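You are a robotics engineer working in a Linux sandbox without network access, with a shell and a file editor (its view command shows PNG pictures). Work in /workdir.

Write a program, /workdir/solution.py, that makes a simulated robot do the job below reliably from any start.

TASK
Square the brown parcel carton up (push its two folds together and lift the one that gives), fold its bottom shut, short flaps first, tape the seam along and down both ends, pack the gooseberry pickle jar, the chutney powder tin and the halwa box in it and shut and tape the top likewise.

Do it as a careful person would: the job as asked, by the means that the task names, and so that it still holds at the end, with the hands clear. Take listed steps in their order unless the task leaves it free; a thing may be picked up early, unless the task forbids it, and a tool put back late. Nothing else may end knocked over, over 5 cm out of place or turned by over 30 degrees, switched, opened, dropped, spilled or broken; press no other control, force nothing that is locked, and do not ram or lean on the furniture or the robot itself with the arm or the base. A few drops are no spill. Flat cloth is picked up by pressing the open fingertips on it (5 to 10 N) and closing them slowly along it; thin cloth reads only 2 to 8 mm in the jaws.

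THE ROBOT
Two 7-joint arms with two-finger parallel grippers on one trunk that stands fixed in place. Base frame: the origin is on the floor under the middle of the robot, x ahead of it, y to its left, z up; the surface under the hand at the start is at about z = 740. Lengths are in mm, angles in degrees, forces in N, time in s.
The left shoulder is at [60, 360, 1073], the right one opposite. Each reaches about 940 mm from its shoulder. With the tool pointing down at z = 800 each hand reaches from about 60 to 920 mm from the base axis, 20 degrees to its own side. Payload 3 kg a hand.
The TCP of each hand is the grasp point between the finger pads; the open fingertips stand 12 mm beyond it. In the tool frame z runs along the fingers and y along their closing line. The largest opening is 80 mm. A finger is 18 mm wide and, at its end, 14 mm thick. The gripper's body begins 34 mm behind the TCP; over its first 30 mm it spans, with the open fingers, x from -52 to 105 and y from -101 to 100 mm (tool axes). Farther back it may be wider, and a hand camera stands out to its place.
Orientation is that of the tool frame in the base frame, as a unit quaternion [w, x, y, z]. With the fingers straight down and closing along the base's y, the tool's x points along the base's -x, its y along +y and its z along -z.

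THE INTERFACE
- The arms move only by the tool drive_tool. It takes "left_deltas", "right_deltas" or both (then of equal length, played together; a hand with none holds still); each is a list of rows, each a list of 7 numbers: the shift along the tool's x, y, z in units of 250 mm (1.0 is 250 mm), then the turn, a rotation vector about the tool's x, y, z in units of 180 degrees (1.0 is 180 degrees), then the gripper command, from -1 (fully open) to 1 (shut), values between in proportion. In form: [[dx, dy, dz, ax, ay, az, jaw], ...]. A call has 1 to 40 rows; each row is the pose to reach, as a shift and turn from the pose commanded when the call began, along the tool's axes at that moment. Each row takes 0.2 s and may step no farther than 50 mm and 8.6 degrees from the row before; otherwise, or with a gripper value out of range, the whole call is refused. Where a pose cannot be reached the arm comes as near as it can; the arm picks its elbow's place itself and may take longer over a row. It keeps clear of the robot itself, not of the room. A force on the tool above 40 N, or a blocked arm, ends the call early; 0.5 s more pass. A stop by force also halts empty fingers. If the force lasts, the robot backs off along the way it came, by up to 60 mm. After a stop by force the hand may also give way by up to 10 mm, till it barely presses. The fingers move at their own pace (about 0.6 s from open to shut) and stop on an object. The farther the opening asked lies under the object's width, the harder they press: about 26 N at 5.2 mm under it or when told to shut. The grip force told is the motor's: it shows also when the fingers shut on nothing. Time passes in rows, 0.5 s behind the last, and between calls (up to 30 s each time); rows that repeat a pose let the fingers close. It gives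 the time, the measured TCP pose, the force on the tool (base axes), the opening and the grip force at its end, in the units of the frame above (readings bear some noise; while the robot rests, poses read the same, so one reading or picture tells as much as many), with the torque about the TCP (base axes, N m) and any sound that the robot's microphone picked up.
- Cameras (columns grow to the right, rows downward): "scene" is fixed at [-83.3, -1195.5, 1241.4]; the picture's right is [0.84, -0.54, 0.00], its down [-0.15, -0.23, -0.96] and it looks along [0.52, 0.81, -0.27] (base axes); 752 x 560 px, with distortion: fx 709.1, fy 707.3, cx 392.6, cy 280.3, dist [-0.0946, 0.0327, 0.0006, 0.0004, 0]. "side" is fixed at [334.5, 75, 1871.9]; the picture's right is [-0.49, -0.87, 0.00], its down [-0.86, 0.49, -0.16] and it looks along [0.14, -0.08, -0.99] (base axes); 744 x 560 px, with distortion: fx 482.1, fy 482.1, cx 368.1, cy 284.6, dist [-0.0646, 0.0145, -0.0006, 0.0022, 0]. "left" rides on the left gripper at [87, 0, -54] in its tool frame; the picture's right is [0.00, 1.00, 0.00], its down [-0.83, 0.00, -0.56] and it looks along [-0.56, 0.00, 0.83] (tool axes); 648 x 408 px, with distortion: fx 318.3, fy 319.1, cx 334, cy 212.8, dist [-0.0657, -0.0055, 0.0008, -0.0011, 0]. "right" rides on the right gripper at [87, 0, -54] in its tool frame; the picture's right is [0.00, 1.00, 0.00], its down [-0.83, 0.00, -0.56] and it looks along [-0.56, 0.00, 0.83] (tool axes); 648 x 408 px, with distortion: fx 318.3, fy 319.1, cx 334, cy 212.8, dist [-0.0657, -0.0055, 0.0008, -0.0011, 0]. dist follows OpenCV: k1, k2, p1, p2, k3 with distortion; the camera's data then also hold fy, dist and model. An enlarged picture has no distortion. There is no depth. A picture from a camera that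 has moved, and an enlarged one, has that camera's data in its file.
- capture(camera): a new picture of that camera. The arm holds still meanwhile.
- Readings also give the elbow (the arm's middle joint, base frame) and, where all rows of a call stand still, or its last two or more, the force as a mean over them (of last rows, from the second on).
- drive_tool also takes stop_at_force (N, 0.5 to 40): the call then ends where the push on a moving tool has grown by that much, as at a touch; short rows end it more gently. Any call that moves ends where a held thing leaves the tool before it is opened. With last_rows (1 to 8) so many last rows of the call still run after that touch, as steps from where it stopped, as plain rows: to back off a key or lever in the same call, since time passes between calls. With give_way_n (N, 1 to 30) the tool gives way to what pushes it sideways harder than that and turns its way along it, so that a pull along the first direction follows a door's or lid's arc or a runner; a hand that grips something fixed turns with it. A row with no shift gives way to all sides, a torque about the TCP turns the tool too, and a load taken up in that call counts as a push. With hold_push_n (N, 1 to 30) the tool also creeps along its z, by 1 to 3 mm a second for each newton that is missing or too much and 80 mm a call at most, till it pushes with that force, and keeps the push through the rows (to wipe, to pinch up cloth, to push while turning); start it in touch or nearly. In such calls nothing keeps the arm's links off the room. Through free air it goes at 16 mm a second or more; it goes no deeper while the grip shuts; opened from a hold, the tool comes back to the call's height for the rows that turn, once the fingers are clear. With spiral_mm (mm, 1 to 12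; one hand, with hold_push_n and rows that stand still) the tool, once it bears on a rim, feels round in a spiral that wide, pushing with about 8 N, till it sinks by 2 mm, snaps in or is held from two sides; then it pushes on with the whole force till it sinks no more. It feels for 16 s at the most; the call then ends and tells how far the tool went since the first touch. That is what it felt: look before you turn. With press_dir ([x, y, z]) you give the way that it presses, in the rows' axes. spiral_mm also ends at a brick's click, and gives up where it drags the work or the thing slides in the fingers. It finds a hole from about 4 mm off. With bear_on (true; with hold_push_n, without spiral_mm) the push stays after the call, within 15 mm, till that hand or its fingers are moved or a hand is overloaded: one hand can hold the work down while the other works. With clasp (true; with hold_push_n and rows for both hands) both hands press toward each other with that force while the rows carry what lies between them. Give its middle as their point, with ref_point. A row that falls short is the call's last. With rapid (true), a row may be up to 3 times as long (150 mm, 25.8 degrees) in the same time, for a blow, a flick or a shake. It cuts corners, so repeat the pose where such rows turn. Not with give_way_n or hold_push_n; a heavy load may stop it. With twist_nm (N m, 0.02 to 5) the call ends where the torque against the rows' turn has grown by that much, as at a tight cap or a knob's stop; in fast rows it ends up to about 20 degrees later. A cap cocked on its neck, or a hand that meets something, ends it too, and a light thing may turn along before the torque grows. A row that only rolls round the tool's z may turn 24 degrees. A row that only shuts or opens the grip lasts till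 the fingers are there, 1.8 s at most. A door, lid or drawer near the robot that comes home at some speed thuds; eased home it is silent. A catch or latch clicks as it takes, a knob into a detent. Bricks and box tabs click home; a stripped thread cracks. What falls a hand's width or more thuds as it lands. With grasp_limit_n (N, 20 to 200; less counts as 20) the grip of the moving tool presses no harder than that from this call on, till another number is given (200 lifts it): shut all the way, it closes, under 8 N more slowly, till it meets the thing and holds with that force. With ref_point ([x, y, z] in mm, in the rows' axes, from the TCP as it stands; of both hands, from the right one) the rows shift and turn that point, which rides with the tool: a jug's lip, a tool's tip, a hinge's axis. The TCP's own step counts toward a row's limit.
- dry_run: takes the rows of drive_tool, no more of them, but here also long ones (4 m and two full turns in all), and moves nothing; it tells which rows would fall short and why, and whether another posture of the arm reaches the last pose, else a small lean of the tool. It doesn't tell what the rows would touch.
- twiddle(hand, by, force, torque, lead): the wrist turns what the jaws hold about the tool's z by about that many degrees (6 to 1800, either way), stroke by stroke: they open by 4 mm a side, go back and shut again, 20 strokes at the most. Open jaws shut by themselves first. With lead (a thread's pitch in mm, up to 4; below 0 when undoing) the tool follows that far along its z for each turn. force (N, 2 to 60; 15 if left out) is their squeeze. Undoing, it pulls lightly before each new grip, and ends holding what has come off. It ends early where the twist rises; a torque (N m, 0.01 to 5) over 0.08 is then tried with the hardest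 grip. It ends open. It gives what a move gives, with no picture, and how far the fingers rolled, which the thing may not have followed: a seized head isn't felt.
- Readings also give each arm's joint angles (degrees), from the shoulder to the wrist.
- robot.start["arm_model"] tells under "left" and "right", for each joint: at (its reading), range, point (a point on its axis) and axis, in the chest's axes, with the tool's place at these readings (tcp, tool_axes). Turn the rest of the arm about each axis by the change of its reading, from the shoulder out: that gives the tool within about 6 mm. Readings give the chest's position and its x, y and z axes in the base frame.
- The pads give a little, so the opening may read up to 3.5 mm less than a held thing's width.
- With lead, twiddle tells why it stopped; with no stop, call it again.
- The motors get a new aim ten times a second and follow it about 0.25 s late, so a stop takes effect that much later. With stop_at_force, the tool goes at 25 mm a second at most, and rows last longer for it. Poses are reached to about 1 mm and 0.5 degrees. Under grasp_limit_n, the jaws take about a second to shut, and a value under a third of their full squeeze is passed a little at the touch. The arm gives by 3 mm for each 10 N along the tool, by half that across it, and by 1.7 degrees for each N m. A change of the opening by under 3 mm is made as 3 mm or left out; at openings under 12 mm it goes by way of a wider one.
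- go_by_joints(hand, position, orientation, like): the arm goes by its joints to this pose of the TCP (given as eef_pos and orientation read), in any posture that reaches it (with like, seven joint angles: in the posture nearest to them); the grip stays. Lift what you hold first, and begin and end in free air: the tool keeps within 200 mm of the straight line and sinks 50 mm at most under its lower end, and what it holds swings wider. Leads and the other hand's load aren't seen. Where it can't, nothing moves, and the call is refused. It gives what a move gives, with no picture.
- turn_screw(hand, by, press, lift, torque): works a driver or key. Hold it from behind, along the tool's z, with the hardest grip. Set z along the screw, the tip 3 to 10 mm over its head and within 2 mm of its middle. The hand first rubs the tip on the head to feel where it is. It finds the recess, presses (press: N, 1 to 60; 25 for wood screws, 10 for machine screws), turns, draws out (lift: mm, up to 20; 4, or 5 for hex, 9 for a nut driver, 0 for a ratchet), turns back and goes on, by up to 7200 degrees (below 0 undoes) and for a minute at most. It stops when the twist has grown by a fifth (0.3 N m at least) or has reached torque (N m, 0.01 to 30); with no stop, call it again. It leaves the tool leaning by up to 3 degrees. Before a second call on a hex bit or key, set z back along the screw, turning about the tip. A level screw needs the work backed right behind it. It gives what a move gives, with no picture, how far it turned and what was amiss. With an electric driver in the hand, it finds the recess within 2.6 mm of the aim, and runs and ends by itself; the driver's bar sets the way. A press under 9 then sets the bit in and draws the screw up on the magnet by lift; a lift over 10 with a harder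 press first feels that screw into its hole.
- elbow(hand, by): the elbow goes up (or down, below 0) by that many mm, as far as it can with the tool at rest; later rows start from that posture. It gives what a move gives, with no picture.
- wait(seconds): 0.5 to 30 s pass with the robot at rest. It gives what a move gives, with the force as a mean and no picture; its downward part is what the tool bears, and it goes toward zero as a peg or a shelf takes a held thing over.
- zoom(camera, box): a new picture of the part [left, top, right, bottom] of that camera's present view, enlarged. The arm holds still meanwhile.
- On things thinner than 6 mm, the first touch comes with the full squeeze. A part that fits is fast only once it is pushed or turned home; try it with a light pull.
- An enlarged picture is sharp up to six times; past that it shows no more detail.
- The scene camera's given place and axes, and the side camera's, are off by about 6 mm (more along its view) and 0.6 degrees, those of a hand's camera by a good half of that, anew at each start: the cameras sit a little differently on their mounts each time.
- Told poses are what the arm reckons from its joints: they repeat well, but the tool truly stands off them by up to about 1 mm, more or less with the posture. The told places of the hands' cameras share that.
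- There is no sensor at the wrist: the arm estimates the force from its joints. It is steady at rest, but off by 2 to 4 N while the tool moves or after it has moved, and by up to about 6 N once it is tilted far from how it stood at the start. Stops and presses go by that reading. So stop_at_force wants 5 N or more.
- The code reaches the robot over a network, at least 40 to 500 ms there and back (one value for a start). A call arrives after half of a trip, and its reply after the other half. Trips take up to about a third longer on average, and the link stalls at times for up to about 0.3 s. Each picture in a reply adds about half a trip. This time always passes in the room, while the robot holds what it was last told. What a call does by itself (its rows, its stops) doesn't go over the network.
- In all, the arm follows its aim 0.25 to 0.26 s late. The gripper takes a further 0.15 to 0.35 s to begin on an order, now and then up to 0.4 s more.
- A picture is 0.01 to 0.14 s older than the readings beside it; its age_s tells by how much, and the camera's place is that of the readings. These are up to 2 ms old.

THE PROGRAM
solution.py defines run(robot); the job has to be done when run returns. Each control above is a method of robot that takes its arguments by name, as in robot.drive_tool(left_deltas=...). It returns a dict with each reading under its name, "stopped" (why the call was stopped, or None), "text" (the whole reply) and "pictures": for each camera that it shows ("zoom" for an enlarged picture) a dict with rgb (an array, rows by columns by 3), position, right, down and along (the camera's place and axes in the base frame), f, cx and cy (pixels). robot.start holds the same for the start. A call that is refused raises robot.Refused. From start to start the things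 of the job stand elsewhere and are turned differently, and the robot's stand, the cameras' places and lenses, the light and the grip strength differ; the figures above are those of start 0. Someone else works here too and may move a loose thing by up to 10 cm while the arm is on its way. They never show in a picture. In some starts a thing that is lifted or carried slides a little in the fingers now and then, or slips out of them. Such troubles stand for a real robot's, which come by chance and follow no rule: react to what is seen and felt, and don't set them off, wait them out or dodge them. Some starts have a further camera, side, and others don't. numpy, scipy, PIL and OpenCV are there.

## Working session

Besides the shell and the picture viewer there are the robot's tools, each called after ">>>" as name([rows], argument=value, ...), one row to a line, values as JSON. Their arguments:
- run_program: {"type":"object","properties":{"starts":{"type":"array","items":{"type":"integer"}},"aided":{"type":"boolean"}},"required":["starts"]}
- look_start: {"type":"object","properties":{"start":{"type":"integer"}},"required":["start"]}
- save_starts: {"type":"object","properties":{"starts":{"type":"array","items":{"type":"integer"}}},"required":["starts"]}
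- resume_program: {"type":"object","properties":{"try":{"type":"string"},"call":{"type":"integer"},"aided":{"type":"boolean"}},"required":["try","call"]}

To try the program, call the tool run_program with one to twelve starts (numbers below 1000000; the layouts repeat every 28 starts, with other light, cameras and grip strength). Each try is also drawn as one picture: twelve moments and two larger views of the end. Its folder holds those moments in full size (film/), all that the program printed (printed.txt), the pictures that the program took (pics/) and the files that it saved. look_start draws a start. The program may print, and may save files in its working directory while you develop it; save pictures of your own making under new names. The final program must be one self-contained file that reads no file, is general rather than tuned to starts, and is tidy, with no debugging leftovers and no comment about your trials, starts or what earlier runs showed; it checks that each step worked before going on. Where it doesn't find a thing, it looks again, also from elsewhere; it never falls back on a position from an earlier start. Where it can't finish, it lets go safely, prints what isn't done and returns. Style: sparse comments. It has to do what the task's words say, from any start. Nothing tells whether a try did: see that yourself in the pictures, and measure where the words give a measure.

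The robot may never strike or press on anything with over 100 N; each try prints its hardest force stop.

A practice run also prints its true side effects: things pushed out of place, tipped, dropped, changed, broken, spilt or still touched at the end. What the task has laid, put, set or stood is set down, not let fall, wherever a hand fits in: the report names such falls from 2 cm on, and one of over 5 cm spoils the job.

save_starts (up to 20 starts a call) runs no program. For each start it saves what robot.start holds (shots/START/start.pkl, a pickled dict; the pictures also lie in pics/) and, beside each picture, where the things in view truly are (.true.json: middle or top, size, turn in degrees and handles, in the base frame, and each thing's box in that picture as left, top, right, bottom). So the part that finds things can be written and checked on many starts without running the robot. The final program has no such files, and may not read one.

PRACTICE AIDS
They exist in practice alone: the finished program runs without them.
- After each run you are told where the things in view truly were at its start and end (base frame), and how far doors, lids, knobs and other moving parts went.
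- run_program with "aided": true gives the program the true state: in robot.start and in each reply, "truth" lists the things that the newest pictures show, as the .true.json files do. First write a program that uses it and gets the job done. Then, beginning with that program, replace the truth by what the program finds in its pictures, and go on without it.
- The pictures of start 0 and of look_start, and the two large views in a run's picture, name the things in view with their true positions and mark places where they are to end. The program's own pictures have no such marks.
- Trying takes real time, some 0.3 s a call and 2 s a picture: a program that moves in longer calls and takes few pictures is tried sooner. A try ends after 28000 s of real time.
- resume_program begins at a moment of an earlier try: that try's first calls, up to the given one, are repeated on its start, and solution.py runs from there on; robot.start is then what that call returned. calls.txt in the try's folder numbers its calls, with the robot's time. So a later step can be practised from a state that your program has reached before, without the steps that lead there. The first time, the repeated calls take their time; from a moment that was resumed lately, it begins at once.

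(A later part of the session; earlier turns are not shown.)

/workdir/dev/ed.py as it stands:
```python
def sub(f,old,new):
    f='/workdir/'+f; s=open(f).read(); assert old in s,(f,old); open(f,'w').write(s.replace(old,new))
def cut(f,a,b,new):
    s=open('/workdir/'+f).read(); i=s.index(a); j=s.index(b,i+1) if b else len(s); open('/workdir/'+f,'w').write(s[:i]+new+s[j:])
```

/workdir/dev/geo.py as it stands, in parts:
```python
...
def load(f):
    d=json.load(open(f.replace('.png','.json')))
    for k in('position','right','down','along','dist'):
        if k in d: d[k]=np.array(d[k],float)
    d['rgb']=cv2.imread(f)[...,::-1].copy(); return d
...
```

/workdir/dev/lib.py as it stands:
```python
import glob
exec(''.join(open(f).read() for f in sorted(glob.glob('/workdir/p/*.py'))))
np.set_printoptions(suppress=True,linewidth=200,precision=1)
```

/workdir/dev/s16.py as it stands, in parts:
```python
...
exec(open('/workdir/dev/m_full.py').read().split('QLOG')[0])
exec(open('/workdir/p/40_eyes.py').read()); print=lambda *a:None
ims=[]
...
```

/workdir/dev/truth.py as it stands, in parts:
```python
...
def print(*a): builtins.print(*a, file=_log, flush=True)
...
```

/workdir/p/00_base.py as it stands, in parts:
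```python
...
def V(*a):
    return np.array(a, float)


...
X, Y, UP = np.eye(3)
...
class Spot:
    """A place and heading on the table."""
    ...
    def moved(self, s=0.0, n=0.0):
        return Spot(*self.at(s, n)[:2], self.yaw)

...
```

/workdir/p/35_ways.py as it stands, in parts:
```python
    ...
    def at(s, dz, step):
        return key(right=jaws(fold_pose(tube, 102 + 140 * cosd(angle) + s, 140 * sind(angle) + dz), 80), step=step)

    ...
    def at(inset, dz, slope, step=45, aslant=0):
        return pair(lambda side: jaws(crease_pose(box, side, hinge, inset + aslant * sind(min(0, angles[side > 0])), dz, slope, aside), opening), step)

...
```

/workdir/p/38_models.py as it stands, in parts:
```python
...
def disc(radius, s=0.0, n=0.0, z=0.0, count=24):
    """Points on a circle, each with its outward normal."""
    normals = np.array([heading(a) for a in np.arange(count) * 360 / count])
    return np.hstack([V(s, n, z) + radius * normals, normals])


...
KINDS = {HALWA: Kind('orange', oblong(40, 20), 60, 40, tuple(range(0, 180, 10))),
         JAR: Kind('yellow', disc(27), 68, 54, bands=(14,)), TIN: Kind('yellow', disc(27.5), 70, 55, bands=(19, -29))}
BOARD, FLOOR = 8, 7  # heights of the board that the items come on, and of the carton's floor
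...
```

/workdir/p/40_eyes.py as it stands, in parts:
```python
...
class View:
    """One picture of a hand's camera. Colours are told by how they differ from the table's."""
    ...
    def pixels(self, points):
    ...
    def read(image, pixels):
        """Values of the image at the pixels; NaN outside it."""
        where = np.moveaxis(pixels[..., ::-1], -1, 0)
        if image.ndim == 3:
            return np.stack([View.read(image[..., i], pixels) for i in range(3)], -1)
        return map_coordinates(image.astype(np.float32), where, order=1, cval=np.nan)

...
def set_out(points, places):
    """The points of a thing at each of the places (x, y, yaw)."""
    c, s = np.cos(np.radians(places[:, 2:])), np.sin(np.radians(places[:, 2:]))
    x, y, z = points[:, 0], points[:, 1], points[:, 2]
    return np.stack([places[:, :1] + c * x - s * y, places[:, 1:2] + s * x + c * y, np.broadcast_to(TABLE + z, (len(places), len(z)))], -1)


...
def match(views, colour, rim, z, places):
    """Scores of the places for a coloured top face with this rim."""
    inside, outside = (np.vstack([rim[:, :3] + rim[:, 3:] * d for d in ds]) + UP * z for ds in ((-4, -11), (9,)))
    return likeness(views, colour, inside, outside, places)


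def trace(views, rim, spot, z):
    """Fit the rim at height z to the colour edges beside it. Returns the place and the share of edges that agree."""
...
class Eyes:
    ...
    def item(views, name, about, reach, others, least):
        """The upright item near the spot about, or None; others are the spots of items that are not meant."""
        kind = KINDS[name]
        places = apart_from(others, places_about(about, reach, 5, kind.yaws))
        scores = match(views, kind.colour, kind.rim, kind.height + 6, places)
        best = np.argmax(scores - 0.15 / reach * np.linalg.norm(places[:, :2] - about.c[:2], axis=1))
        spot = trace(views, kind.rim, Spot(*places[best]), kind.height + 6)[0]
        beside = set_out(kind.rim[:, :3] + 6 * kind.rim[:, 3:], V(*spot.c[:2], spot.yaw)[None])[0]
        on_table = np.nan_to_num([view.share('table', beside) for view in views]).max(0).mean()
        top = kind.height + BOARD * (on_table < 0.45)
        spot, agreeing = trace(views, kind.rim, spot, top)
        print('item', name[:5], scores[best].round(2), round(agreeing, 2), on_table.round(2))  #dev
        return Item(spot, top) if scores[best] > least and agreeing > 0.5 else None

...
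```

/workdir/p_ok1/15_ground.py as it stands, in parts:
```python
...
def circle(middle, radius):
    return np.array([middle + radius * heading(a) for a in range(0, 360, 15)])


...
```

```bash
cd /workdir && cat p/50_job.py; cat dev/m_full.py; cat dev/s30.py
```

```text
# ---------------------------------------------------------------- the job

# Where each item goes in the carton (s, n), the heading of the hand's camera from e, and the hand's lean.
PLACES = {HALWA: (0, 0, -119, 0), JAR: (63, -10, 180, 20), TIN: (-63, 10, 0, 20)}
TRIES = 7


class Job:
    def __init__(self, robot):
        self.ground = Ground()
        self.rig = Rig(robot, self.ground)
        self.eyes = Eyes(self.rig, self.ground)
        self.carton = self.expected = self.work = self.turning = self.gun = self.gun_home = self.parking = None
        self.items, self.stands, self.rests, self.views, self.hold = {}, [], {}, [], Hold()

    def steps(self):
        """Each step's name, its action, and the test of what is seen afterwards."""
        def shutting(end):
            return [(f'fold the short {end} flaps', self.fold_short, lambda: min(self.carton.short) > 20 and self.carton.angle > 78),
                    (f'fold the long {end} flaps', self.fold_long, lambda: min(self.carton.long) > 28),
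                    (f'tape the {end}', self.tape, self.is_taped),
                    ('lay the tape gun aside', self.park_gun, lambda: self.gun.near(self.parking, 25, 15))]

        return [('find the things', self.find_things, lambda: self.work is not None),
                ('push the carton open', self.push_open, lambda: self.carton.angle > 20),
                ('square the carton', self.square, lambda: self.carton.angle > 52),
                ('stand the carton on its top', self.stand_up, lambda: self.carton.standing),
                *shutting('bottom'),
                ('turn the carton over', self.turn_over, lambda: self.carton.shut),
                ('stand the carton on its bottom', self.stand_up, lambda: self.carton.standing),
                ('spread the top flaps', self.spread, lambda: max(self.carton.long) < -35),
                *((f'pack the {name}', functools.partial(self.pack, name), functools.partial(self.is_packed, name)) for name in ITEMS),
                *shutting('top')]

    def perform(self, action, test):
        for _ in range(TRIES):
            carton = self.carton
            if carton and carton.standing and carton.angle > 78 and not carton.spot.near(self.work, 25, 7):
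                self.attempt(self.recentre)
            self.attempt(action)
            if test():
                return
        raise Failed(f'it did not work in {TRIES} tries')

    def attempt(self, action):
        try:
            action()
        except Blocked as mishap:
            print('Interrupted:', mishap)
            self.free_hands()
        if self.carton:
            self.look()

    def free_hands(self):
        """Withdraw, and put back what the hands still hold."""
        for _ in range(3):
            self.rig.withdraw()
            with contextlib.suppress(Blocked):
                for hand in HANDS:
                    if self.rig.load[hand] is not None:
                        self.put_back(hand)
                return

    def put_back(self, hand):
        pose, opening = self.rests[hand]
        above = [key(**{hand: shifted(pose, UP * z)}, step=30) for z in (330, 25, 0)]
        self.rig.enter(above, self.carton.spot)
        self.rig.follow(above[1:2])
        self.lower(hand, pose)
        self.release(hand, opening)

    def lower(self, hand, pose):
        """Lower what the hand holds to the pose or till it touches, and tell whether it is down."""
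        self.rig.follow([key(**{hand: pose}, step=5)], stop_at_force=11)
        return self.rig.pose(hand)[0][2] < pose[0][2] + 14

    def release(self, hand, opening, back=UP):
        pose, self.rig.load[hand] = jaws(self.rig.aim[hand], opening), None
        way = [key(**{hand: pose})] * 3 + [key(**{hand: shifted(pose, 50 * back)}, step=15)]
        self.rig.follow(way + [key(**{hand: shifted(pose, 50 * back + UP * (140 if hand == 'left' else 200))})], grasp_limit_n=200)

    def expect(self, **changes):
        self.expected = dataclasses.replace(self.carton, **changes)

    def view_from(self, viewpoint, spot):
        try:
            self.rig.enter([viewpoint(spot)], spot)
        except Blocked:
            self.rig.withdraw()
        self.views += self.eyes.take()

    def look(self):
        """Find the carton, either as expected or as it was: from above, and failing that from elsewhere."""
        guesses = [carton for carton in (self.expected, self.carton) if carton]
        self.expected, self.views = None, []
        for viewpoint in (perch_key, near_key, lambda spot: survey_key(400)):
            self.view_from(viewpoint, guesses[0].middle())
            found = self.eyes.carton(self.views, guesses)
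            if found:
                self.carton = found
                return
        raise Failed('the carton is not to be seen')

    def do(self, way, sequel=()):
        """Follow the way, in postures that also suit its sequel."""
        self.rig.enter([*way, *sequel], self.carton.middle())
        self.rig.follow(way[1:])

    def find_things(self):
        rig, eyes = self.rig, self.eyes
        for x in (330, 400, 270):
            rig.follow([survey_key(x)])
            views = eyes.take()
            guess = eyes.seek_carton(views, Carton(Spot(550, -120, 280)), 260, 88)
            for viewpoint in (near_key, perch_key):
                rig.follow([viewpoint(guess.middle())])
                views += eyes.take()
            carton, agreeing = eyes.fit_carton(views, guess, calibrate=True)
            self.gun, self.items = eyes.gun(views, Spot(580, -480, 0), 240, range(-48, 73, 8), 0.3), eyes.items(views)
            if agreeing > 0.85 and self.gun and len(self.items) == len(ITEMS):
                eyes.map_table(views, carton, self.gun, self.items)
                self.carton, self.work = carton, choose_work(self.ground)
                self.stands = [item.spot for item in self.items.values()]
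                return
        raise Failed('the carton, the tape gun or an item is not to be seen')

    def push_open(self):
        for _ in range(3):
            route = choose_squaring(self.ground, self.carton.spot, self.work)
            if route[-1].near(route[0], 6, 2):
                break
            self.expect(spot=route[-1])
            approach, touch, slide, retreat = dragging_way(route)
            self.do(approach, slide + retreat)
            self.rig.follow(touch, stop_at_force=10)
            self.rig.follow(slide, hold_push_n=15)
            self.rig.follow(retreat)
            self.look()
        self.expect(spot=self.carton.spot.moved(60), angle=40)
        self.do(opening_way(self.carton.spot))

    def square(self):
        self.expect(spot=self.carton.spot.moved(75), angle=62)
        self.do(bending_way(self.carton.spot, self.carton.angle))

    def stand_up(self):
        tube, angle = self.carton.spot, self.carton.angle
        by = choose_slide(self.ground, tube, angle, self.carton.shut)
        if by > 10:
            self.expect(spot=tube.moved(-by))
            self.do(sliding_way(tube, angle, by, 2 if self.carton.shut else 45))
            self.look()
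        self.expect(spot=self.work, standing=True, angle=max(72, self.carton.angle))
        self.do(standing_way(self.carton.spot, self.carton.angle, self.work, self.carton.foot))

    def recentre(self):
        self.expect(spot=self.work)
        self.do(nudging_way(self.carton.spot, self.work, self.carton.hinge - 20, 48, 3))

    def fold_short(self):
        self.expect(angle=87, short=(55, 55))
        approach, press, retreat = creasing_way(self.carton.spot, self.carton.shut, self.carton.short)
        self.do(approach, press + retreat)
        # The flaps jam until they have drawn the carton square, so they are worked in.
        for force in (16, 18, 20, 22, 24):
            self.rig.follow(press, stop_at_force=force)
            if all(self.rig.pose(h)[0][2] < press[-1][h][0][2] + (15 if self.carton.shut else 7) for h in HANDS):
                break
            self.rig.follow(retreat[:1] + approach[-1:])
        self.rig.follow(retreat)

    def fold_long(self):
        self.expect(long=(46, 46))
        self.do(folding_way(self.carton.spot, self.carton.hinge, self.carton.long))

    def find_gun(self):
        """Bring the right hand over the gun, wherever it lies now."""
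        for _ in range(4):
            self.rig.enter([over_gun(self.gun)] + sum(gripping_way(self.gun), []), self.carton.spot)
            views = self.eyes.take(['right'])
            gun = self.eyes.gun(views, self.gun, 112, self.gun.yaw + np.arange(-56, 57, 8), 0.65)
            if gun:
                near, self.gun = gun.near(self.gun, 30, 15), gun
                self.ground.mark('gun', 58, gun_outlines(gun))
                if near:
                    return
            else:
                for x in (330, 420):
                    self.rig.enter([survey_key(x)], Spot(x, -100, 0))
                    views += self.eyes.take()
                self.gun = self.eyes.gun(views, self.gun, 320, range(0, 360, 12), 0.25) or self.gun
        raise Failed('the tape gun is not to be seen')

    def take_gun(self):
        for _ in range(TRIES):
            self.find_gun()
            self.gun_home, self.hold = self.gun_home or self.gun, Hold()
            grip, lift = gripping_way(self.gun)
            try:
                self.rig.follow(grip)
                if 18 < self.rig.opening('right') < 26:
                    self.rig.follow(lift)
                    self.rig.load['right'] = GUN
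                    return
            except Blocked as mishap:
                print('Interrupted:', mishap)
            self.rig.withdraw()
        raise Failed('the tape gun cannot be gripped')

    def lay_tape(self):
        """One pass with the gun; the sound of the tape coming off the roll tells that it sticks."""
        rig, box, top = self.rig, self.carton.spot, self.carton.hinge + 6

        def way(stage):
            return taping_way(box, top, self.hold)[stage]

        def dab(depth):
            """The grip bears little steady push across the gun, so the tape is dabbed onto the near wall."""
            rig.follow(way(('near', depth))[:1])
            ripped = rig.hears('rip', way(('near', depth))[1:], rapid=True)
            self.hold.along, self.hold.tilt = self.hold.along + 0.8, self.hold.tilt - 0.3
            self.note(depth)  #dev
            return ripped

        def roll(stage, normal, level, force):
            """Press the roller against the face with this normal, and correct the hold by where they meet."""
            ripped = rig.hears('rip', way(stage), hold_push_n=force, press_dir=(rig.aim['right'][1].T @ -normal).tolist())
            miss = (self.hold.place(rig.pose('right'))[0] - box.at(0, 0, top)) @ normal - level
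            self.note(stage)  #dev
            if abs(miss) > 20:
                raise Blocked('the roller has missed the carton')
            self.hold.along += miss
            return ripped

        rig.enter(sum(taping_way(box, top, self.hold).values(), []), box, afresh=True)
        self.hold = self.eyes.hold(self.eyes.take(['left'])[0], rig.pose('right')) or self.hold
        self.note('show')  #dev
        rig.follow(way('hold'))
        rig.follow(way('land'), stop_at_force=22)
        if not any(dab(WALL_DEPTHS[-1]) for _ in range(4)):
            raise Blocked('the tape does not stick')
        for depth in WALL_DEPTHS[-2::-1]:
            dab(depth)
        rig.follow(way('over'))
        roll('begin', UP, 10, 9)
        rig.follow(way('let go'))
        roll('along', UP, 10, 9)
        rig.follow(way('round'))
        rig.follow(way('land again'), stop_at_force=20)
        rig.follow(way('close in'))
        for stage in (('far', depth) for depth in WALL_DEPTHS):
            for force in (6, 7.5, 9):
                if roll(stage, box.e, 114, force):
                    break
        if not rig.hears('snap', way('cut')):
            print('The tape was not heard to part.')
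        rig.follow(way('clear'))

    def tape(self):
        self.take_gun()
        self.parking = self.gun_home
        if not self.carton.shut:
            self.turning = choose_turning(self.ground, self.carton.spot)
            self.parking = choose_parking(self.ground, self.gun_home, swept(turning_way(self.carton.spot, self.turning)))
        try:
            self.lay_tape()
        finally:
            self.book_parking()
        self.expect(short=(90, 90), long=(90, 90))
        self.put_back('right')

    def book_parking(self):
        self.gun, self.rests['right'] = self.parking, (gun_pose(self.parking, 0, self.hold), 56)
        self.ground.mark('gun', 58, gun_outlines(self.gun))

    def park_gun(self):
        """See where the gun has come to lie, and move it if that is not its place."""
        self.find_gun()
        if not self.gun.near(self.parking, 25, 15):
            self.take_gun()
            self.book_parking()
            self.put_back('right')
            self.find_gun()

    def is_taped(self):
        self.view_from(ends_key, self.carton.spot)
        return min(self.carton.long) > 75 and self.eyes.taped(self.views, self.carton)

    def turn_over(self):
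        self.expect(spot=self.turning.moved(0, 35), standing=False, shut=True, short=(0, 0), long=(0, 0))
        self.do(turning_way(self.carton.spot, self.turning))

    def spread(self):
        self.expect(long=(-58, -58))
        self.do(spreading_way(self.carton.spot))

    def find_item(self, name):
        """Bring the left hand over the item, wherever it is now."""
        others = [self.items[other].spot if other in self.items else self.place_of(other)
                  for other in ITEMS if other != name and KINDS[other].colour == KINDS[name].colour]
        spot, height = self.items[name].spot, 150
        for elsewhere in (V(0, 0), V(-60, 110), V(110, 0), V(0, 160), V(-90, -60), V(0, 0)):
            views = []
            for aside in (-45, 45):
                above = [key((spot.c + V(-height / 4, aside, 70 + height), DOWN, 80))]
                self.rig.follow(above) if views else self.rig.enter(above, self.carton.spot)
                views += self.eyes.take(['left'])
            item = self.eyes.item(views, name, spot, height, others, 0.55) or self.eyes.fallen_item(views, name, spot, height, others)
            if item:
                self.items[name] = item
                self.ground.mark(name, item.top, [KINDS[name].outline(item.spot)])
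                if height < 200 and item.spot.near(spot, 40, 180):
                    return item
            spot, height = (item.spot, 150) if item else (Spot(*self.items[name].spot.c[:2] + elsewhere, 0), 330)
        raise Failed(f'the {name} is not to be seen')

    def place_of(self, name):
        s, n, facing, _ = PLACES[name]
        return Spot(*self.carton.spot.at(s, n)[:2], self.carton.spot.yaw + facing)

    def ease(self, way):
        """How well the left arm can follow a carrying way."""
        arm, poses = self.rig.arms['left'], [k['left'] for k in sum(way, [])]
        return min(arm.follow(arm.zero, poses)[1], 15) - 1.7 * np.linalg.norm(rotvec(poses[0][1].T @ poses[-1][1]))

    def carry(self, name, way, width, back=UP):
        rig, (take, carry, down) = self.rig, way
        rig.enter(take + carry + down, self.carton.spot)
        rig.follow(take[1:], grasp_limit_n=20)
        if abs(rig.opening('left') - width + 2) > 6:
            raise Blocked(f'the {name} is not in the fingers')
        rig.load['left'], self.rests['left'] = ITEM, (take[-2]['left'], min(80, width + 15))
        rig.follow(carry)
        if not any(self.lower('left', down[0]['left']) for _ in range(3)):
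            raise Blocked(f'the {name} does not go down')
        self.release('left', width + 9, back)

    def pick_up(self, name, spot):
        """Stand a fallen jar or tin up on the board; if it is hemmed in, bring it into the open first."""
        def room(*ways):
            solid = swept(sum(ways, []))
            return min(self.ground.clearance(solid, [name]), carton.clearance(solid), 8)

        def stands(yaws):
            return [Spot(*stand.c[:2], yaw) for stand in self.stands for yaw in yaws]

        carton, kind = Ground(), KINDS[name]
        carton.mark('carton', 170, [rectangle(self.carton.spot, (-104, 104), (-74, 74))])
        options = [(room(way[0], way[2]), way, stand, kind.width) for stand in stands(range(-120, 61, 30))
                   for way in (righting_way(spot, stand, lean) for lean in (35, 20, 5))]
        options += [(room(way[0], way[2], righting_way(stand, stand, 20)[0]) - 6, way, stand, kind.height) for stand in stands(range(90, 271, 45))
                    for way in (freeing_way(spot, stand, lean, side) for lean in (35, 15) for side in (-1, 1))]
        options = sorted(options, key=lambda option: -option[0])[:70]
        _, way, stand, width = max(options, key=lambda option: 3 * option[0] + self.ease(option[1]))
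        self.carry(name, way, width, -way[2][0]['left'][1][:, 2])
        self.items[name].spot = stand

    def pack(self, name):
        item, goal, lean, width = self.find_item(name), self.place_of(name), PLACES[name][3], KINDS[name].width
        if item.fallen:
            return self.pick_up(name, item.spot)
        yaws = range(0, 360, 20) if lean else (item.spot.yaw, item.spot.yaw + 180)
        ways = [packing_way(Spot(*item.spot.c[:2], yaw), item.top, width, goal, lean) for yaw in yaws]
        self.carry(name, max(ways, key=lambda way: 3 * min(self.ground.clearance(swept(way[0]), [name]), 8) + self.ease(way)), width)

    def is_packed(self, name):
        if self.eyes.inside(self.views, name, self.place_of(name)):
            del self.items[name], self.ground.things[name]
        return name not in self.items


def run(robot):
    job = Job(robot)
    steps = job.steps()
    try:
        while steps:
            job.perform(*steps[0][1:])
            del steps[0]
    except Exception as failure:
        job.free_hands()
        print(f'Stopped: {failure}. Not done: ' + '; '.join(name for name, _, _ in steps))
    else:
        print('The carton is packed and taped.')

def freeze(o):
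    if isinstance(o,dict): return {k:freeze(v) for k,v in o.items() if k!='pictures'}
    if isinstance(o,(list,tuple)): return type(o)(freeze(v) for v in o)
    if type(o).__name__ in ('Spot','Carton','Item','Arm','Ground','Hold'): return {'__c':type(o).__name__,'d':freeze(o.__dict__)}
    return o
def thaw(o):
    if isinstance(o,dict) and '__c' in o: x=object.__new__(globals()[o['__c']]); x.__dict__.update(thaw(o['d'])); return dataclasses.replace(x,short=(x.short,)*2,long=(x.long,)*2) if o['__c']=='Carton' and not isinstance(x.short,tuple) else x
    if isinstance(o,dict): return {k:thaw(v) for k,v in o.items()}
    if isinstance(o,(list,tuple)): return type(o)(thaw(v) for v in o)
    return o
QLOG=[]
class Proxy:
    def __init__(s,robot,n): s.r,s.n,s.start,s.Refused,s.T,s.t,s.shots=robot,n,robot.start,robot.Refused,{},0,[]; s.fresh={}
    def __getattr__(s,name):
        def f(**k):
            s.n+=1
            try: r=getattr(s.r,name)(**k)
            except s.Refused as e: print(f'   #{s.n} REFUSED {name}: {e}',k.get('hand',''),V(*k.get('like',[])).round(),V(*k.get('position',[])).round()); raise
            s.t=r.get('t',s.t)
            if name in('drive_tool','go_by_joints'): QLOG.append((name,k,{a:b for a,b in r.items() if 'joint a' in a or 'eef' in a or 'orient' in a or a=='stopped'}))
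            if name=='dry_run':
                if 'short' in r['text']: print(f'   #{s.n} dry',r['text'][:330].replace('\n',' '))
                return r
            if name=='capture':
                t=tdict(r.get('truth') or [])
                for nm,x in t.items():
                    if nm in s.T and 'centre' in x and not nm.startswith('carton ') and nm!='carton':
                        d=V(*x['centre'])-V(*s.T[nm]['centre'])
                        if np.linalg.norm(d)>8: print(f"   #{s.n} MOVED {nm[:10]} by{d} to{V(*x['centre'])} {x.get('foot_top_z')}")
                s.T.update(t); s.fresh.update(t)
                s.shots.append(dict(n=s.n,hand=k['camera'],pic=r['pictures'][k['camera']],truth=t))
            elif name!='wait':
                s.fresh={}
                heard=' '.join(l for l in r['text'].split('\n') if l.startswith('heard'))
                if r['stopped'] or heard and VERBOSE is not None or VERBOSE or name=='go_by_joints':
                    rows=len(k.get('left_deltas') or k.get('right_deltas') or [])
                    print(f"   #{s.n} t{s.t:.0f} {name[:5]} {k.get('hand','')} {rows} L{V(*r['left_ft_force'])} {r['left_grip_width']:.0f} R{V(*r['right_ft_force'])} {r['right_grip_width']:.0f} {heard} {(r['stopped'] or '')[:90]}"+(f" q{V(*r[k['hand']+'_joint angles']).round()}" if 'hand' in k else ''))
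            return r
        return f
def derr(a,b): d=a.c-b.c; return f'({d@b.e:.1f},{d@b.n:.1f},{wrap(a.yaw-b.yaw):.1f})'
def spy(job,px):
    eyes=job.eyes; fit,gun,item=eyes.fit_carton,eyes.gun,eyes.item
    def fit2(views,guess,*a,**k):
        c,q=fit(views,guess,*a,**k); o=f'  #{px.n} fit {cs(c)} q{q:.2f} from{derr(guess.spot,c.spot)}'
        try: t=true_carton(px.fresh,guess); o+=f' err{derr(c.spot,t.spot)} true th{t.angle:.0f} {"up" if t.standing else "ly"} {flaps(px.fresh)}'
        except Exception as e: pass
        px.shots[-1].setdefault('fits',[]).append(freeze((guess,c,q,len(views),dict(eyes.mounts)))); print(o); return c,q
    def gun2(*a,**k):
        g=gun(*a,**k); x=px.fresh.get('blue tape gun')
        print(f'  #{px.n} gun',g and sp(g),x and g and derr(g,Spot(*x['centre'][:2],x['yaw']))); return g
    def item2(views,name,*a,**k):
        i=item(views,name,*a,**k); x=px.fresh.get(name)
        print(f'  #{px.n} {name[:5]}',i and (sp(i.spot),i.top),x and i and (derr(i.spot,Spot(*x['centre'][:2],x['yaw'])),x['foot_top_z'][1]-740)); return i
    eyes.fit_carton,eyes.gun,eyes.item=fit2,gun2,item2
def run(robot):
    first=0; px=Proxy(robot,0); t0=time.time()
    if RESUME:
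        st=pickle.load(open(RESUME,'rb')); first=st['step']; px.n=st['n']; px.start=dict(st['start'],**{k:v for k,v in robot.start.items() if k not in('arm_model',)})
    job=Job(px)
    if RESUME:
        d=thaw(st['job']); job.ground.__dict__.update(d.pop('ground').__dict__); job.__dict__.update(d); job.rig.__dict__.update(thaw(st['rig'])); job.eyes.mounts=st['mounts']
    spy(job,px)
    try:
        for i,(name,step,test) in enumerate(job.steps()):
            if i<first: continue
            pickle.dump(dict(step=i,n=px.n,start=freeze(px.start),mounts=job.eyes.mounts,job=freeze({k:v for k,v in job.__dict__.items() if k not in('rig','eyes','views')}),
                             rig=freeze({k:getattr(job.rig,k) for k in('aim','load')})),open(f'state{i}.pkl','wb'))
            if i>LAST: break
            print(f'== {i} {name} #{px.n} t{px.t:.0f} real{time.time()-t0:.0f}'); job.perform(step,test)
            if i==0: print('  work',sp(job.work))
    except Exception as e: print(traceback.format_exc()[-700:])
    print(f'== end #{px.n} t{px.t:.0f} real{time.time()-t0:.0f}')
    pickle.dump(px.shots,open('shots2.pkl','wb')); pickle.dump(QLOG,open('qlog.pkl','wb'))
def peek(job,tag='',cams=('side',)):
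    px=job.rig.robot; px.fresh={}
    for c in cams: px.capture(camera=c)
    try: t=true_carton(px.fresh,job.carton); o=f'{derr(t.spot,job.carton.spot)} th{t.angle:.0f} {flaps(px.fresh)}'
    except Exception: o='?'
    print(f'  #{px.n} {tag} {o} L{job.rig.force("left")} {job.rig.opening("left"):.0f} R{job.rig.force("right")} {job.rig.opening("right"):.0f}')

def true_hold(job):
    x=job.rig.robot.fresh.get('blue tape gun')
    if not x or not x.get('handles'): return None
    p,R=job.rig.pose('right'); c,h=R.T@(V(*x['centre'])-p),R.T@(V(*x['handles'][0])-p)
    d=c-h; tilt=math.degrees(math.atan2(d[2],-d[0])); H=Hold(tilt); g=H.tool@c
    H.along,H.above=g[0]+143.5,g[2]; H.y=(g[1],(H.tool@h)[1]); return H
def hs(H): return H and f'hold({H.tilt:.1f},{H.along:.1f},{H.above:.1f})'+(f' y{V(*H.y)}' if hasattr(H,'y') else '')
def loc(job,H):
    p,R=job.rig.pose('right'); b=job.carton.spot; d=p+R@H.tool.T@H.roller-b.c; return f'({d@b.e:.0f},{d@b.n:.0f},{d[2]-job.carton.hinge-6:.0f})'
def st(job,tag,cams=('right',)):
    b=job.carton.spot; rig=job.rig; px=rig.robot; T=V(*rig.reply['right_torque'])@b.n; w=rig.opening('right'); F={h:V(rig.force(h)@b.e,rig.force(h)@b.n,rig.force(h)[2]) for h in HANDS}; px.fresh={}
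    for c in cams: px.capture(camera=c)
    try: t=true_carton(px.fresh,job.carton); o=f'{derr(t.spot,b)} {flaps({k:v for k,v in px.fresh.items() if ("back " in k or "front " in k) and ("top" in k)==job.carton.shut})}'
    except Exception: o=''
    H=true_hold(job); px.shots[-1]['hold']=freeze(H)
    print(f"  #{px.n} {tag} R{loc(job,H or Hold())} FR{F['right']} FL{F['left']} T{T:.2f} w{w:.1f} {hs(H)} {o} {rig.heard.replace('heard: ','')}"); rig.heard=''
    return H
def keep(job,name,step):
    rig=job.rig
    pickle.dump(dict(step=step,n=rig.robot.n,start=freeze(rig.robot.start),mounts=job.eyes.mounts,job=freeze({k:v for k,v in job.__dict__.items() if k not in('rig','eyes','views')}),rig=freeze({k:getattr(rig,k) for k in('aim','load')})),open(f'state{name}.pkl','wb'))

def note(self,tag):
    if NOTES: h=self.rig.heard; st(self,f'{tag} {hs(self.hold)[4:]}'); self.rig.heard=h
NOTES=1
Job.note=note
exec(open('/workdir/dev/lib.py').read())
import pickle,os,builtins,warnings,sys; warnings.simplefilter('ignore')
from PIL import Image
P=builtins.print; print=lambda *a:None
C='/workdir/dev/itemviews.pkl'
if not os.path.exists(C):
    D=[]
    for d in sorted(glob.glob('/workdir/runs/10[357]_*')+glob.glob('/workdir/runs/111_*')):
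        try: S=pickle.load(open(d+'/shots2.pkl','rb')); st=pickle.load(open(d+'/state1.pkl','rb'))
        except Exception: continue
        log=open(d+'/log.txt').read()
        for n,name in re.findall(r'#(\d+) (halwa|goose|chutn) \(',log):
            n=int(n); name=[k for k in ITEMS if k.startswith(name)][0]; pair_=[s for s in S if s['n'] in(n-3,n)]
            if n>100 and len(pair_)==2 and name in pair_[1]['truth'] and pair_[1]['truth'][name]['foot_top_z'][0]==748: D.append((d.split('/')[-1],name,pair_,st['mounts']['left']))
    pickle.dump(D,open(C,'wb'))
D=pickle.load(open(C,'rb')); E={k:[] for k in ITEMS}; tiles=[]
for tag,name,S,mount in D:
    views=[View('left',s['pic'],mount) for s in S]; t=S[1]['truth'][name]; true=Spot(*t['centre'][:2],t['yaw'])
    it=Eyes.item(views,name,Spot(*true.c[:2]+V(3,-4),0),150,[],0.55)
    if not it: P(tag,name,'none'); continue
    e=it.spot.c-true.c; E[name].append([e[0],e[1],wrap(it.spot.yaw-true.yaw,180)*(name==HALWA)])
    if np.linalg.norm(e)>6:
        P(tag,name,e,it.top)
        for v in views:
            im=v.rgb.astype(np.uint8).copy(); u=v.pixels(true.at(0,0,60)).astype(int)
            for q in v.pixels(set_out(KINDS[name].rim[:,:3]+UP*it.top,V(*it.spot.c[:2],it.spot.yaw)[None])[0]): cv2.circle(im,tuple(q.astype(int).tolist()),1,(0,0,255),-1)
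            tiles.append(Image.fromarray(im).crop((u[0]-120,u[1]-90,u[0]+120,u[1]+90)).resize((400,300)))
for k,e in E.items(): P(k,len(e),'mean',np.mean(e,0),'sd',np.std(e,0),'max',abs(np.array(e)).max(0))
M=Image.new('RGB',(800,600))
for i,t in enumerate(tiles[:4]): M.paste(t,(i%2*400,i//2*300))
M.save('/workdir/view/a.png')
```

```bash
cd /workdir && export OMP_NUM_THREADS=1 && grep -h "halwa (" runs/111_*/log.txt | head -40; cat > dev/s31.py <<'E'
exec(open('/workdir/dev/lib.py').read())
import pickle,os,builtins,warnings,sys; warnings.simplefilter('ignore')
P=builtins.print; print=lambda *a:None
D=pickle.load(open('/workdir/dev/itemviews.pkl','rb')); E=[]
for tag,name,S,mount in D:
    if name!=HALWA: continue
    views=[View('left',s['pic'],mount) for s in S]; t=S[1]['truth'][name]; true=Spot(*t['centre'][:2],t['yaw'])
    row=[]
    for d in ((-18,0),(18,0),(-30,10),(3,-4),(0,25)):
        it=Eyes.item(views,name,Spot(*true.c[:2]+V(*d),0),150,[],0.55)
        e=it.spot.c-true.c if it else V(99,99,99); row.append((round(e@true.e),round(e@true.n)))
    P(tag,round(true.yaw),row)
E
python3 dev/s31.py
```

```text
  #12 halwa ('(574.0,67.8,12.0)', np.int64(68)) ('(1.2,0.9,-180.0)', 68.0)
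  #177 halwa ('(559.1,66.2,11.5)', np.int64(68)) ('(16.2,-0.6,179.5)', 68.0)
  #12 halwa ('(599.1,186.0,26.1)', np.int64(68)) ('(1.7,1.4,-179.9)', 68.0)
  #171 halwa ('(599.0,188.5,26.2)', np.int64(68)) ('(0.7,-0.9,-179.8)', 68.0)
  #12 halwa ('(596.1,186.4,-0.8)', np.int64(68)) ('(-1.9,0.4,0.2)', 68.0)
  #183 halwa ('(594.9,188.4,-1.5)', np.int64(68)) ('(-3.2,2.3,-0.5)', 68.0)
  #12 halwa ('(724.3,184.5,140.3)', np.int64(68)) ('(-1.3,-4.3,179.3)', 68.0)
  #24 halwa ('(724.1,184.3,139.8)', np.int64(68)) ('(-1.3,-4.5,178.8)', 68.0)
  #190 halwa ('(724.8,187.1,140.3)', np.int64(68)) ('(-2.5,-1.9,179.3)', 68.0)
  #12 halwa ('(586.7,191.7,117.6)', np.int64(68)) ('(-0.4,-1.2,179.6)', 68.0)
  #195 halwa ('(585.5,192.6,117.6)', np.int64(68)) ('(-1.7,-1.9,179.6)', 68.0)
  #12 halwa ('(591.6,296.0,144.6)', np.int64(68)) ('(-1.8,-0.0,-179.4)', 68.0)
  #187 halwa ('(590.3,297.1,144.2)', np.int64(68)) ('(-3.4,0.1,-179.8)', 68.0)
  #12 halwa ('(614.2,146.1,14.1)', np.int64(68)) ('(1.0,0.6,179.1)', 68.0)
  #177 halwa ('(597.0,143.6,13.8)', np.int64(68)) ('(18.3,-1.3,178.8)', 68.0)
  #12 halwa ('(444.3,51.1,139.1)', np.int64(68)) ('(-0.8,0.4,0.1)', 68.0)
  #183 halwa ('(444.6,52.4,139.6)', np.int64(68)) ('(-0.1,0.7,-0.4)', 68.0)
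  #12 halwa ('(563.4,210.8,73.2)', np.int64(68)) ('(-2.0,-1.0,0.2)', 68.0)
  #173 halwa ('(562.7,212.5,73.2)', np.int64(68)) ('(-0.6,0.1,0.2)', 68.0)
  #12 halwa ('(716.4,275.5,100.3)', np.int64(68)) ('(2.3,-1.0,179.3)', 68.0)
  #160 halwa ('(716.0,277.7,100.7)', np.int64(68)) ('(0.1,-1.1,179.7)', 68.0)
103_start57 -1 [(-14, 0), (-3, -1), (-3, -1), (-3, -1), (-3, -1)]
103_start58 -39 [(-3, -2), (-3, -2), (-3, -2), (-3, -2), (-3, -2)]
103_start62 140 [(2, -1), (2, -1), (2, -1), (2, -1), (2, -1)]
103_start68 41 [(-1, 2), (-1, 2), (-1, 2), (-1, 2), (-1, 2)]
103_start77 59 [(-1, 1), (-1, 1), (-1, 1), (-1, 1), (-1, 1)]
103_start80 158 [(3, 0), (3, 0), (3, 0), (3, 0), (3, 0)]
105_start100 -119 [(0, -2), (0, -2), (0, -2), (0, -2), (0, -2)]
105_start101 75 [(0, 1), (0, 1), (0, 1), (0, 1), (0, 1)]
105_start101 75 [(0, 0), (0, 0), (0, 0), (0, 0), (0, 0)]
105_start92 -79 [(-1, 0), (-1, 0), (-1, 0), (-1, 0), (-1, 0)]
105_start93 81 [(0, 2), (0, 2), (0, 2), (0, 2), (0, 2)]
105_start94 -98 [(0, -6), (0, -6), (0, -6), (0, -6), (0, -6)]
105_start95 -140 [(2, -3), (2, -3), (2, -3), (2, -3), (2, -3)]
105_start98 -85 [(0, -3), (0, -3), (0, -3), (0, -3), (0, -3)]
105_start99 3 [(-1, 1), (-1, 1), (-1, 1), (-1, 1), (-1, 1)]
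107_start101 75 [(0, 1), (0, 1), (0, 1), (0, 1), (0, 1)]
107_start102 -125 [(-1, -1), (-1, -1), (-1, -1), (-1, -1), (-1, -1)]
107_start103 13 [(-2, 1), (-2, 1), (-14, 1), (-2, 1), (-14, 1)]
107_start104 76 [(1, 2), (1, 2), (1, 2), (1, 2), (1, 2)]
107_start107 -157 [(1, -1), (1, -1), (1, -1), (1, -1), (1, -1)]
107_start111 104 [(0, 2), (0, 2), (0, 2), (0, 2), (0, 2)]
111_start106 -168 [(3, -1), (3, 0), (3, 0), (3, -1), (3, 0)]
111_start112 -154 [(1, -1), (1, -1), (1, -1), (1, -1), (1, -1)]
111_start113 -1 [(-3, 2), (-3, 2), (-3, 2), (-3, 2), (-3, 2)]
111_start114 -39 [(-3, -2), (-3, -2), (-3, -2), (-3, -2), (-3, -2)]
111_start115 -62 [(-2, -2), (-2, -2), (-2, -2), (-2, -2), (-2, -2)]
111_start116 -36 [(-3, 0), (-3, 0), (-3, 0), (-3, 0), (-3, 0)]
111_start117 -165 [(2, -1), (2, -1), (20, -1), (2, -1), (20, -1)]
111_start118 140 [(0, 1), (0, 1), (0, 1), (0, 1), (0, 1)]
111_start119 73 [(-1, 0), (-1, 0), (-1, 0), (-1, 0), (-1, 0)]
111_start120 -79 [(0, -1), (0, -1), (0, -1), (0, -1), (0, -1)]
```

```bash
cd /workdir && export OMP_NUM_THREADS=1 && python3 - <<'E'
exec(open('dev/ed.py').read())
sub('p/40_eyes.py',"""        spot = trace(views, kind.rim, Spot(*places[best]), kind.height + 6)[0]
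""","""        # A side of the top's colour draws the match towards the camera.
        fits = [trace(views, kind.rim, Spot(*places[best] + V(farther, 0, 0)), kind.height + 6) for farther in (0, 15)]
        spot = fits[fits[1][1] > fits[0][1] + 0.05][0]
""")
E
python3 dev/s31.py; python3 dev/s30.py
```

```text
103_start57 -1 [(-3, -1), (-3, -1), (-3, -1), (-3, -1), (-3, -1)]
103_start58 -39 [(-3, -2), (-3, -2), (-3, -2), (-3, -2), (-3, -2)]
103_start62 140 [(2, -1), (2, -1), (2, -1), (2, -1), (2, -1)]
103_start68 41 [(-1, 2), (-1, 2), (-1, 2), (-1, 2), (-1, 2)]
103_start77 59 [(-1, 1), (-1, 1), (-1, 1), (-1, 1), (-1, 1)]
103_start80 158 [(3, 0), (3, 0), (3, 0), (3, 0), (3, 0)]
105_start100 -119 [(0, -2), (0, -2), (0, -2), (0, -2), (0, -2)]
105_start101 75 [(0, 1), (0, 1), (0, 1), (0, 1), (0, 1)]
105_start101 75 [(0, 0), (0, 0), (0, 0), (0, 0), (0, 0)]
105_start92 -79 [(-1, 0), (-1, 0), (-1, 0), (-1, 0), (-1, 0)]
105_start93 81 [(0, 2), (0, 2), (0, 2), (0, 2), (0, 2)]
105_start94 -98 [(0, -6), (0, 10), (-1, 10), (0, -6), (-1, 10)]
105_start95 -140 [(2, -3), (2, -3), (2, -3), (2, -3), (2, -3)]
105_start98 -85 [(0, -3), (0, -3), (0, -3), (0, -3), (0, -3)]
105_start99 3 [(-1, 1), (-1, 1), (-1, 1), (-1, 1), (-1, 1)]
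107_start101 75 [(0, 1), (0, 1), (0, 1), (0, 1), (0, 1)]
107_start102 -125 [(-1, -1), (-1, -1), (-1, -1), (-1, -1), (-1, -1)]
107_start103 13 [(-2, 1), (-2, 1), (-2, 1), (-2, 1), (-2, 1)]
107_start104 76 [(1, 2), (1, 2), (1, 2), (1, 2), (1, 2)]
107_start107 -157 [(1, -1), (1, -1), (1, -1), (1, -1), (1, -1)]
107_start111 104 [(0, 2), (0, 2), (0, 2), (0, 2), (0, 2)]
111_start106 -168 [(3, -1), (3, 0), (3, 0), (3, -1), (3, 0)]
111_start112 -154 [(1, -1), (1, -1), (1, -1), (1, -1), (1, -1)]
111_start113 -1 [(-3, 2), (-3, 2), (-3, 2), (-3, 2), (-3, 2)]
111_start114 -39 [(-3, -2), (-3, -2), (-3, -2), (-3, -2), (-3, -2)]
111_start115 -62 [(-2, -2), (-2, -2), (-2, -2), (-2, -2), (-2, -2)]
111_start116 -36 [(-3, 0), (-3, 0), (-3, 0), (-3, 0), (-3, 0)]
111_start117 -165 [(2, -1), (2, -1), (2, -1), (2, -1), (2, -1)]
111_start118 140 [(0, 1), (0, 1), (0, 1), (0, 1), (0, 1)]
111_start119 73 [(-1, 0), (-1, 0), (-1, 0), (-1, 0), (-1, 0)]
111_start120 -79 [(0, -1), (0, -1), (0, -1), (0, -1), (0, -1)]
105_start94 halwa box [-6.3  1.   0. ] 68
105_start94 gooseberry pickle jar [-7.   0.9  0. ] 76
105_start94 chutney powder tin [-6.5  1.   0. ] 78
halwa box 31 mean [-2.   0.5 -0.1] sd [1.3 0.8 0.4] max [6.3 2.4 0.7]
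gooseberry pickle jar 30 mean [-3.5  0.5  0. ] sd [1.1 0.8 0. ] max [7.  1.8 0. ]
chutney powder tin 30 mean [-2.2  0.4  0. ] sd [1.2 0.7 0. ] max [6.5 1.9 0. ]
```

```bash
cd /workdir && export OMP_NUM_THREADS=1 && python3 - <<'E'
exec(open('dev/ed.py').read())
sub('p/40_eyes.py',"""        # A side of the top's colour draws the match towards the camera.
        fits = [trace(views, kind.rim, Spot(*places[best] + V(farther, 0, 0)), kind.height + 6) for farther in (0, 15)]
        spot = fits[fits[1][1] > fits[0][1] + 0.05][0]
""","""        # An end face of the top's colour draws the match towards it.
        fits = [trace(views, kind.rim, Spot(*places[best]).moved(s), kind.height + 6) for s in (0, -15, 15)]
        spot = max(fits, key=lambda fit: fit[1] + 0.08 * (fit is fits[0]))[0]
        print('fits', [round(fit[1], 2) for fit in fits])  #dev
""")
sub('p/38_models.py',"disc(27), 68","disc(26), 68")
E
python3 dev/s31.py | awk '{print}' | grep -v xx | head -31; python3 dev/s30.py
```

```text
103_start57 -1 [(-3, -1), (-3, -1), (-3, -1), (-3, -1), (-3, -1)]
103_start58 -39 [(-3, -2), (-3, -2), (-3, -2), (-3, -2), (-3, -2)]
103_start62 140 [(2, -1), (2, -1), (2, -1), (2, -1), (2, -1)]
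103_start68 41 [(-1, 2), (-1, 2), (-1, 2), (-1, 2), (-1, 2)]
103_start77 59 [(-1, 1), (-1, 1), (-1, 1), (-1, 1), (-1, 1)]
103_start80 158 [(3, 0), (3, 0), (3, 0), (3, 0), (3, 0)]
105_start100 -119 [(0, -2), (0, -2), (0, -2), (0, -2), (0, -2)]
105_start101 75 [(0, 1), (0, 1), (0, 1), (0, 1), (0, 1)]
105_start101 75 [(0, 0), (0, 0), (0, 0), (0, 0), (0, 0)]
105_start92 -79 [(-1, 0), (-1, 0), (-1, 0), (-1, 0), (-1, 0)]
105_start93 81 [(0, 2), (0, 2), (0, 2), (0, 2), (0, 2)]
105_start94 -98 [(0, -6), (17, -6), (17, -6), (0, -6), (17, -6)]
105_start95 -140 [(2, -3), (2, -3), (2, -3), (2, -3), (2, -3)]
105_start98 -85 [(0, -3), (0, -3), (0, -3), (0, -3), (0, -3)]
105_start99 3 [(-1, 1), (-1, 1), (-1, 1), (-1, 1), (-1, 1)]
107_start101 75 [(0, 1), (0, 1), (0, 1), (0, 1), (0, 1)]
107_start102 -125 [(-1, -1), (-1, -1), (-1, -1), (-1, -1), (-1, -1)]
107_start103 13 [(-2, 1), (-2, 1), (-14, 1), (-2, 1), (-14, 1)]
107_start104 76 [(1, 2), (1, 2), (1, 2), (1, 2), (1, 2)]
107_start107 -157 [(1, -1), (1, -1), (1, -1), (1, -1), (1, -1)]
107_start111 104 [(0, 2), (0, 2), (0, 2), (0, 2), (0, 2)]
111_start106 -168 [(3, -1), (3, 0), (3, 0), (3, -1), (3, 0)]
111_start112 -154 [(1, -1), (1, -1), (1, -1), (1, -1), (1, -1)]
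111_start113 -1 [(-3, 2), (-3, 2), (-3, 2), (-3, 2), (-3, 2)]
111_start114 -39 [(-3, -2), (-3, -2), (-3, -2), (-3, -2), (-3, -2)]
111_start115 -62 [(-2, -2), (-2, -2), (-2, -2), (-2, -2), (-2, -2)]
111_start116 -36 [(-3, 0), (-3, 0), (-3, 0), (-3, 0), (-3, 0)]
111_start117 -165 [(2, -1), (2, -1), (2, -1), (2, -1), (2, -1)]
111_start118 140 [(0, 1), (0, 1), (0, 1), (0, 1), (0, 1)]
111_start119 73 [(-1, 0), (-1, 0), (-1, 0), (-1, 0), (-1, 0)]
111_start120 -79 [(0, -1), (0, -1), (0, -1), (0, -1), (0, -1)]
105_start94 halwa box [-6.3  1.   0. ] 68
105_start94 chutney powder tin [-6.5  1.   0. ] 78
halwa box 31 mean [-2.   0.5 -0.1] sd [1.3 0.8 0.4] max [6.3 2.4 0.7]
gooseberry pickle jar 30 mean [-2.3  0.6  0. ] sd [1.2 0.8 0. ] max [5.7 1.9 0. ]
chutney powder tin 30 mean [-2.2  0.4  0. ] sd [1.2 0.7 0. ] max [6.5 1.9 0. ]
```

```bash
cd /workdir && export OMP_NUM_THREADS=1 && cat > dev/s32.py <<'E'
exec(open('/workdir/dev/lib.py').read())
import pickle,os,builtins,warnings,sys; warnings.simplefilter('ignore')
from PIL import Image
P=builtins.print; print=lambda *a:None
D=pickle.load(open('/workdir/dev/itemviews.pkl','rb')); E=[]; tiles=[]
for tag,name,S,mount in D:
    if name!=HALWA or tag not in('107_start103','111_start117','105_start94','111_start106','103_start57'): continue
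    views=[View('left',s['pic'],mount) for s in S]; t=S[1]['truth'][name]; true=Spot(*t['centre'][:2],t['yaw'])
    k=KINDS[name]; ds=np.arange(-30,21,5)
    for ax in (true.e*np.sign(true.e[0]),true.n*np.sign(true.n[0])):
        pl=np.array([(*(true.c+ax*d)[:2],true.yaw) for d in ds]); P(tag,match(views,k.colour,k.rim,66,pl).round(2))
    v=views[0]; im=v.rgb.astype(np.uint8).copy(); u=v.pixels(true.at(0,0,60)).astype(int)
    m=im.copy(); m[v.masks['orange']]=(255,0,255)
    for q in v.pixels(set_out(KINDS[name].rim[:,:3]+UP*68,V(*true.c[:2],true.yaw)[None])[0]): cv2.circle(m,tuple(q.astype(int).tolist()),1,(0,0,255),-1)
    tiles+= [Image.fromarray(a).crop((u[0]-100,u[1]-90,u[0]+100,u[1]+110)).resize((240,240)) for a in (im,m)]
M=Image.new('RGB',(1200,480))
for i,t in enumerate(tiles): M.paste(t,(i//2*240,i%2*240))
M.save('/workdir/view/a.png')
E
python3 dev/s32.py
```

```text
103_start57 [0.6 0.7 0.8 0.8 0.8 0.8 0.7 0.6 0.5 0.5 0.4]
103_start57 [0.  0.  0.  0.  0.  0.7 0.7 0.6 0.1 0.1 0.1]
105_start94 [0.3 0.3 0.4 0.4 0.6 0.7 0.8 0.7 0.5 0.4 0.4]
105_start94 [0.  0.  0.  0.  1.  1.  0.8 0.2 0.2 0.1 0.1]
107_start103 [0.6 0.6 0.7 0.8 0.9 0.9 0.9 0.7 0.6 0.5 0.5]
107_start103 [-0.1  0.1  0.1  0.1  0.5  0.8  0.9  0.3  0.   0.   0. ]
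111_start106 [0.6 0.6 0.7 0.8 0.9 0.9 0.9 0.7 0.6 0.5 0.5]
111_start106 [0.  0.  0.  0.  0.  0.4 0.9 0.7 0.2 0.1 0.1]
111_start117 [0.6 0.6 0.7 0.8 0.9 0.9 0.9 0.7 0.6 0.5 0.5]
111_start117 [0.  0.  0.  0.  0.  0.4 0.9 0.7 0.2 0.1 0.1]
```

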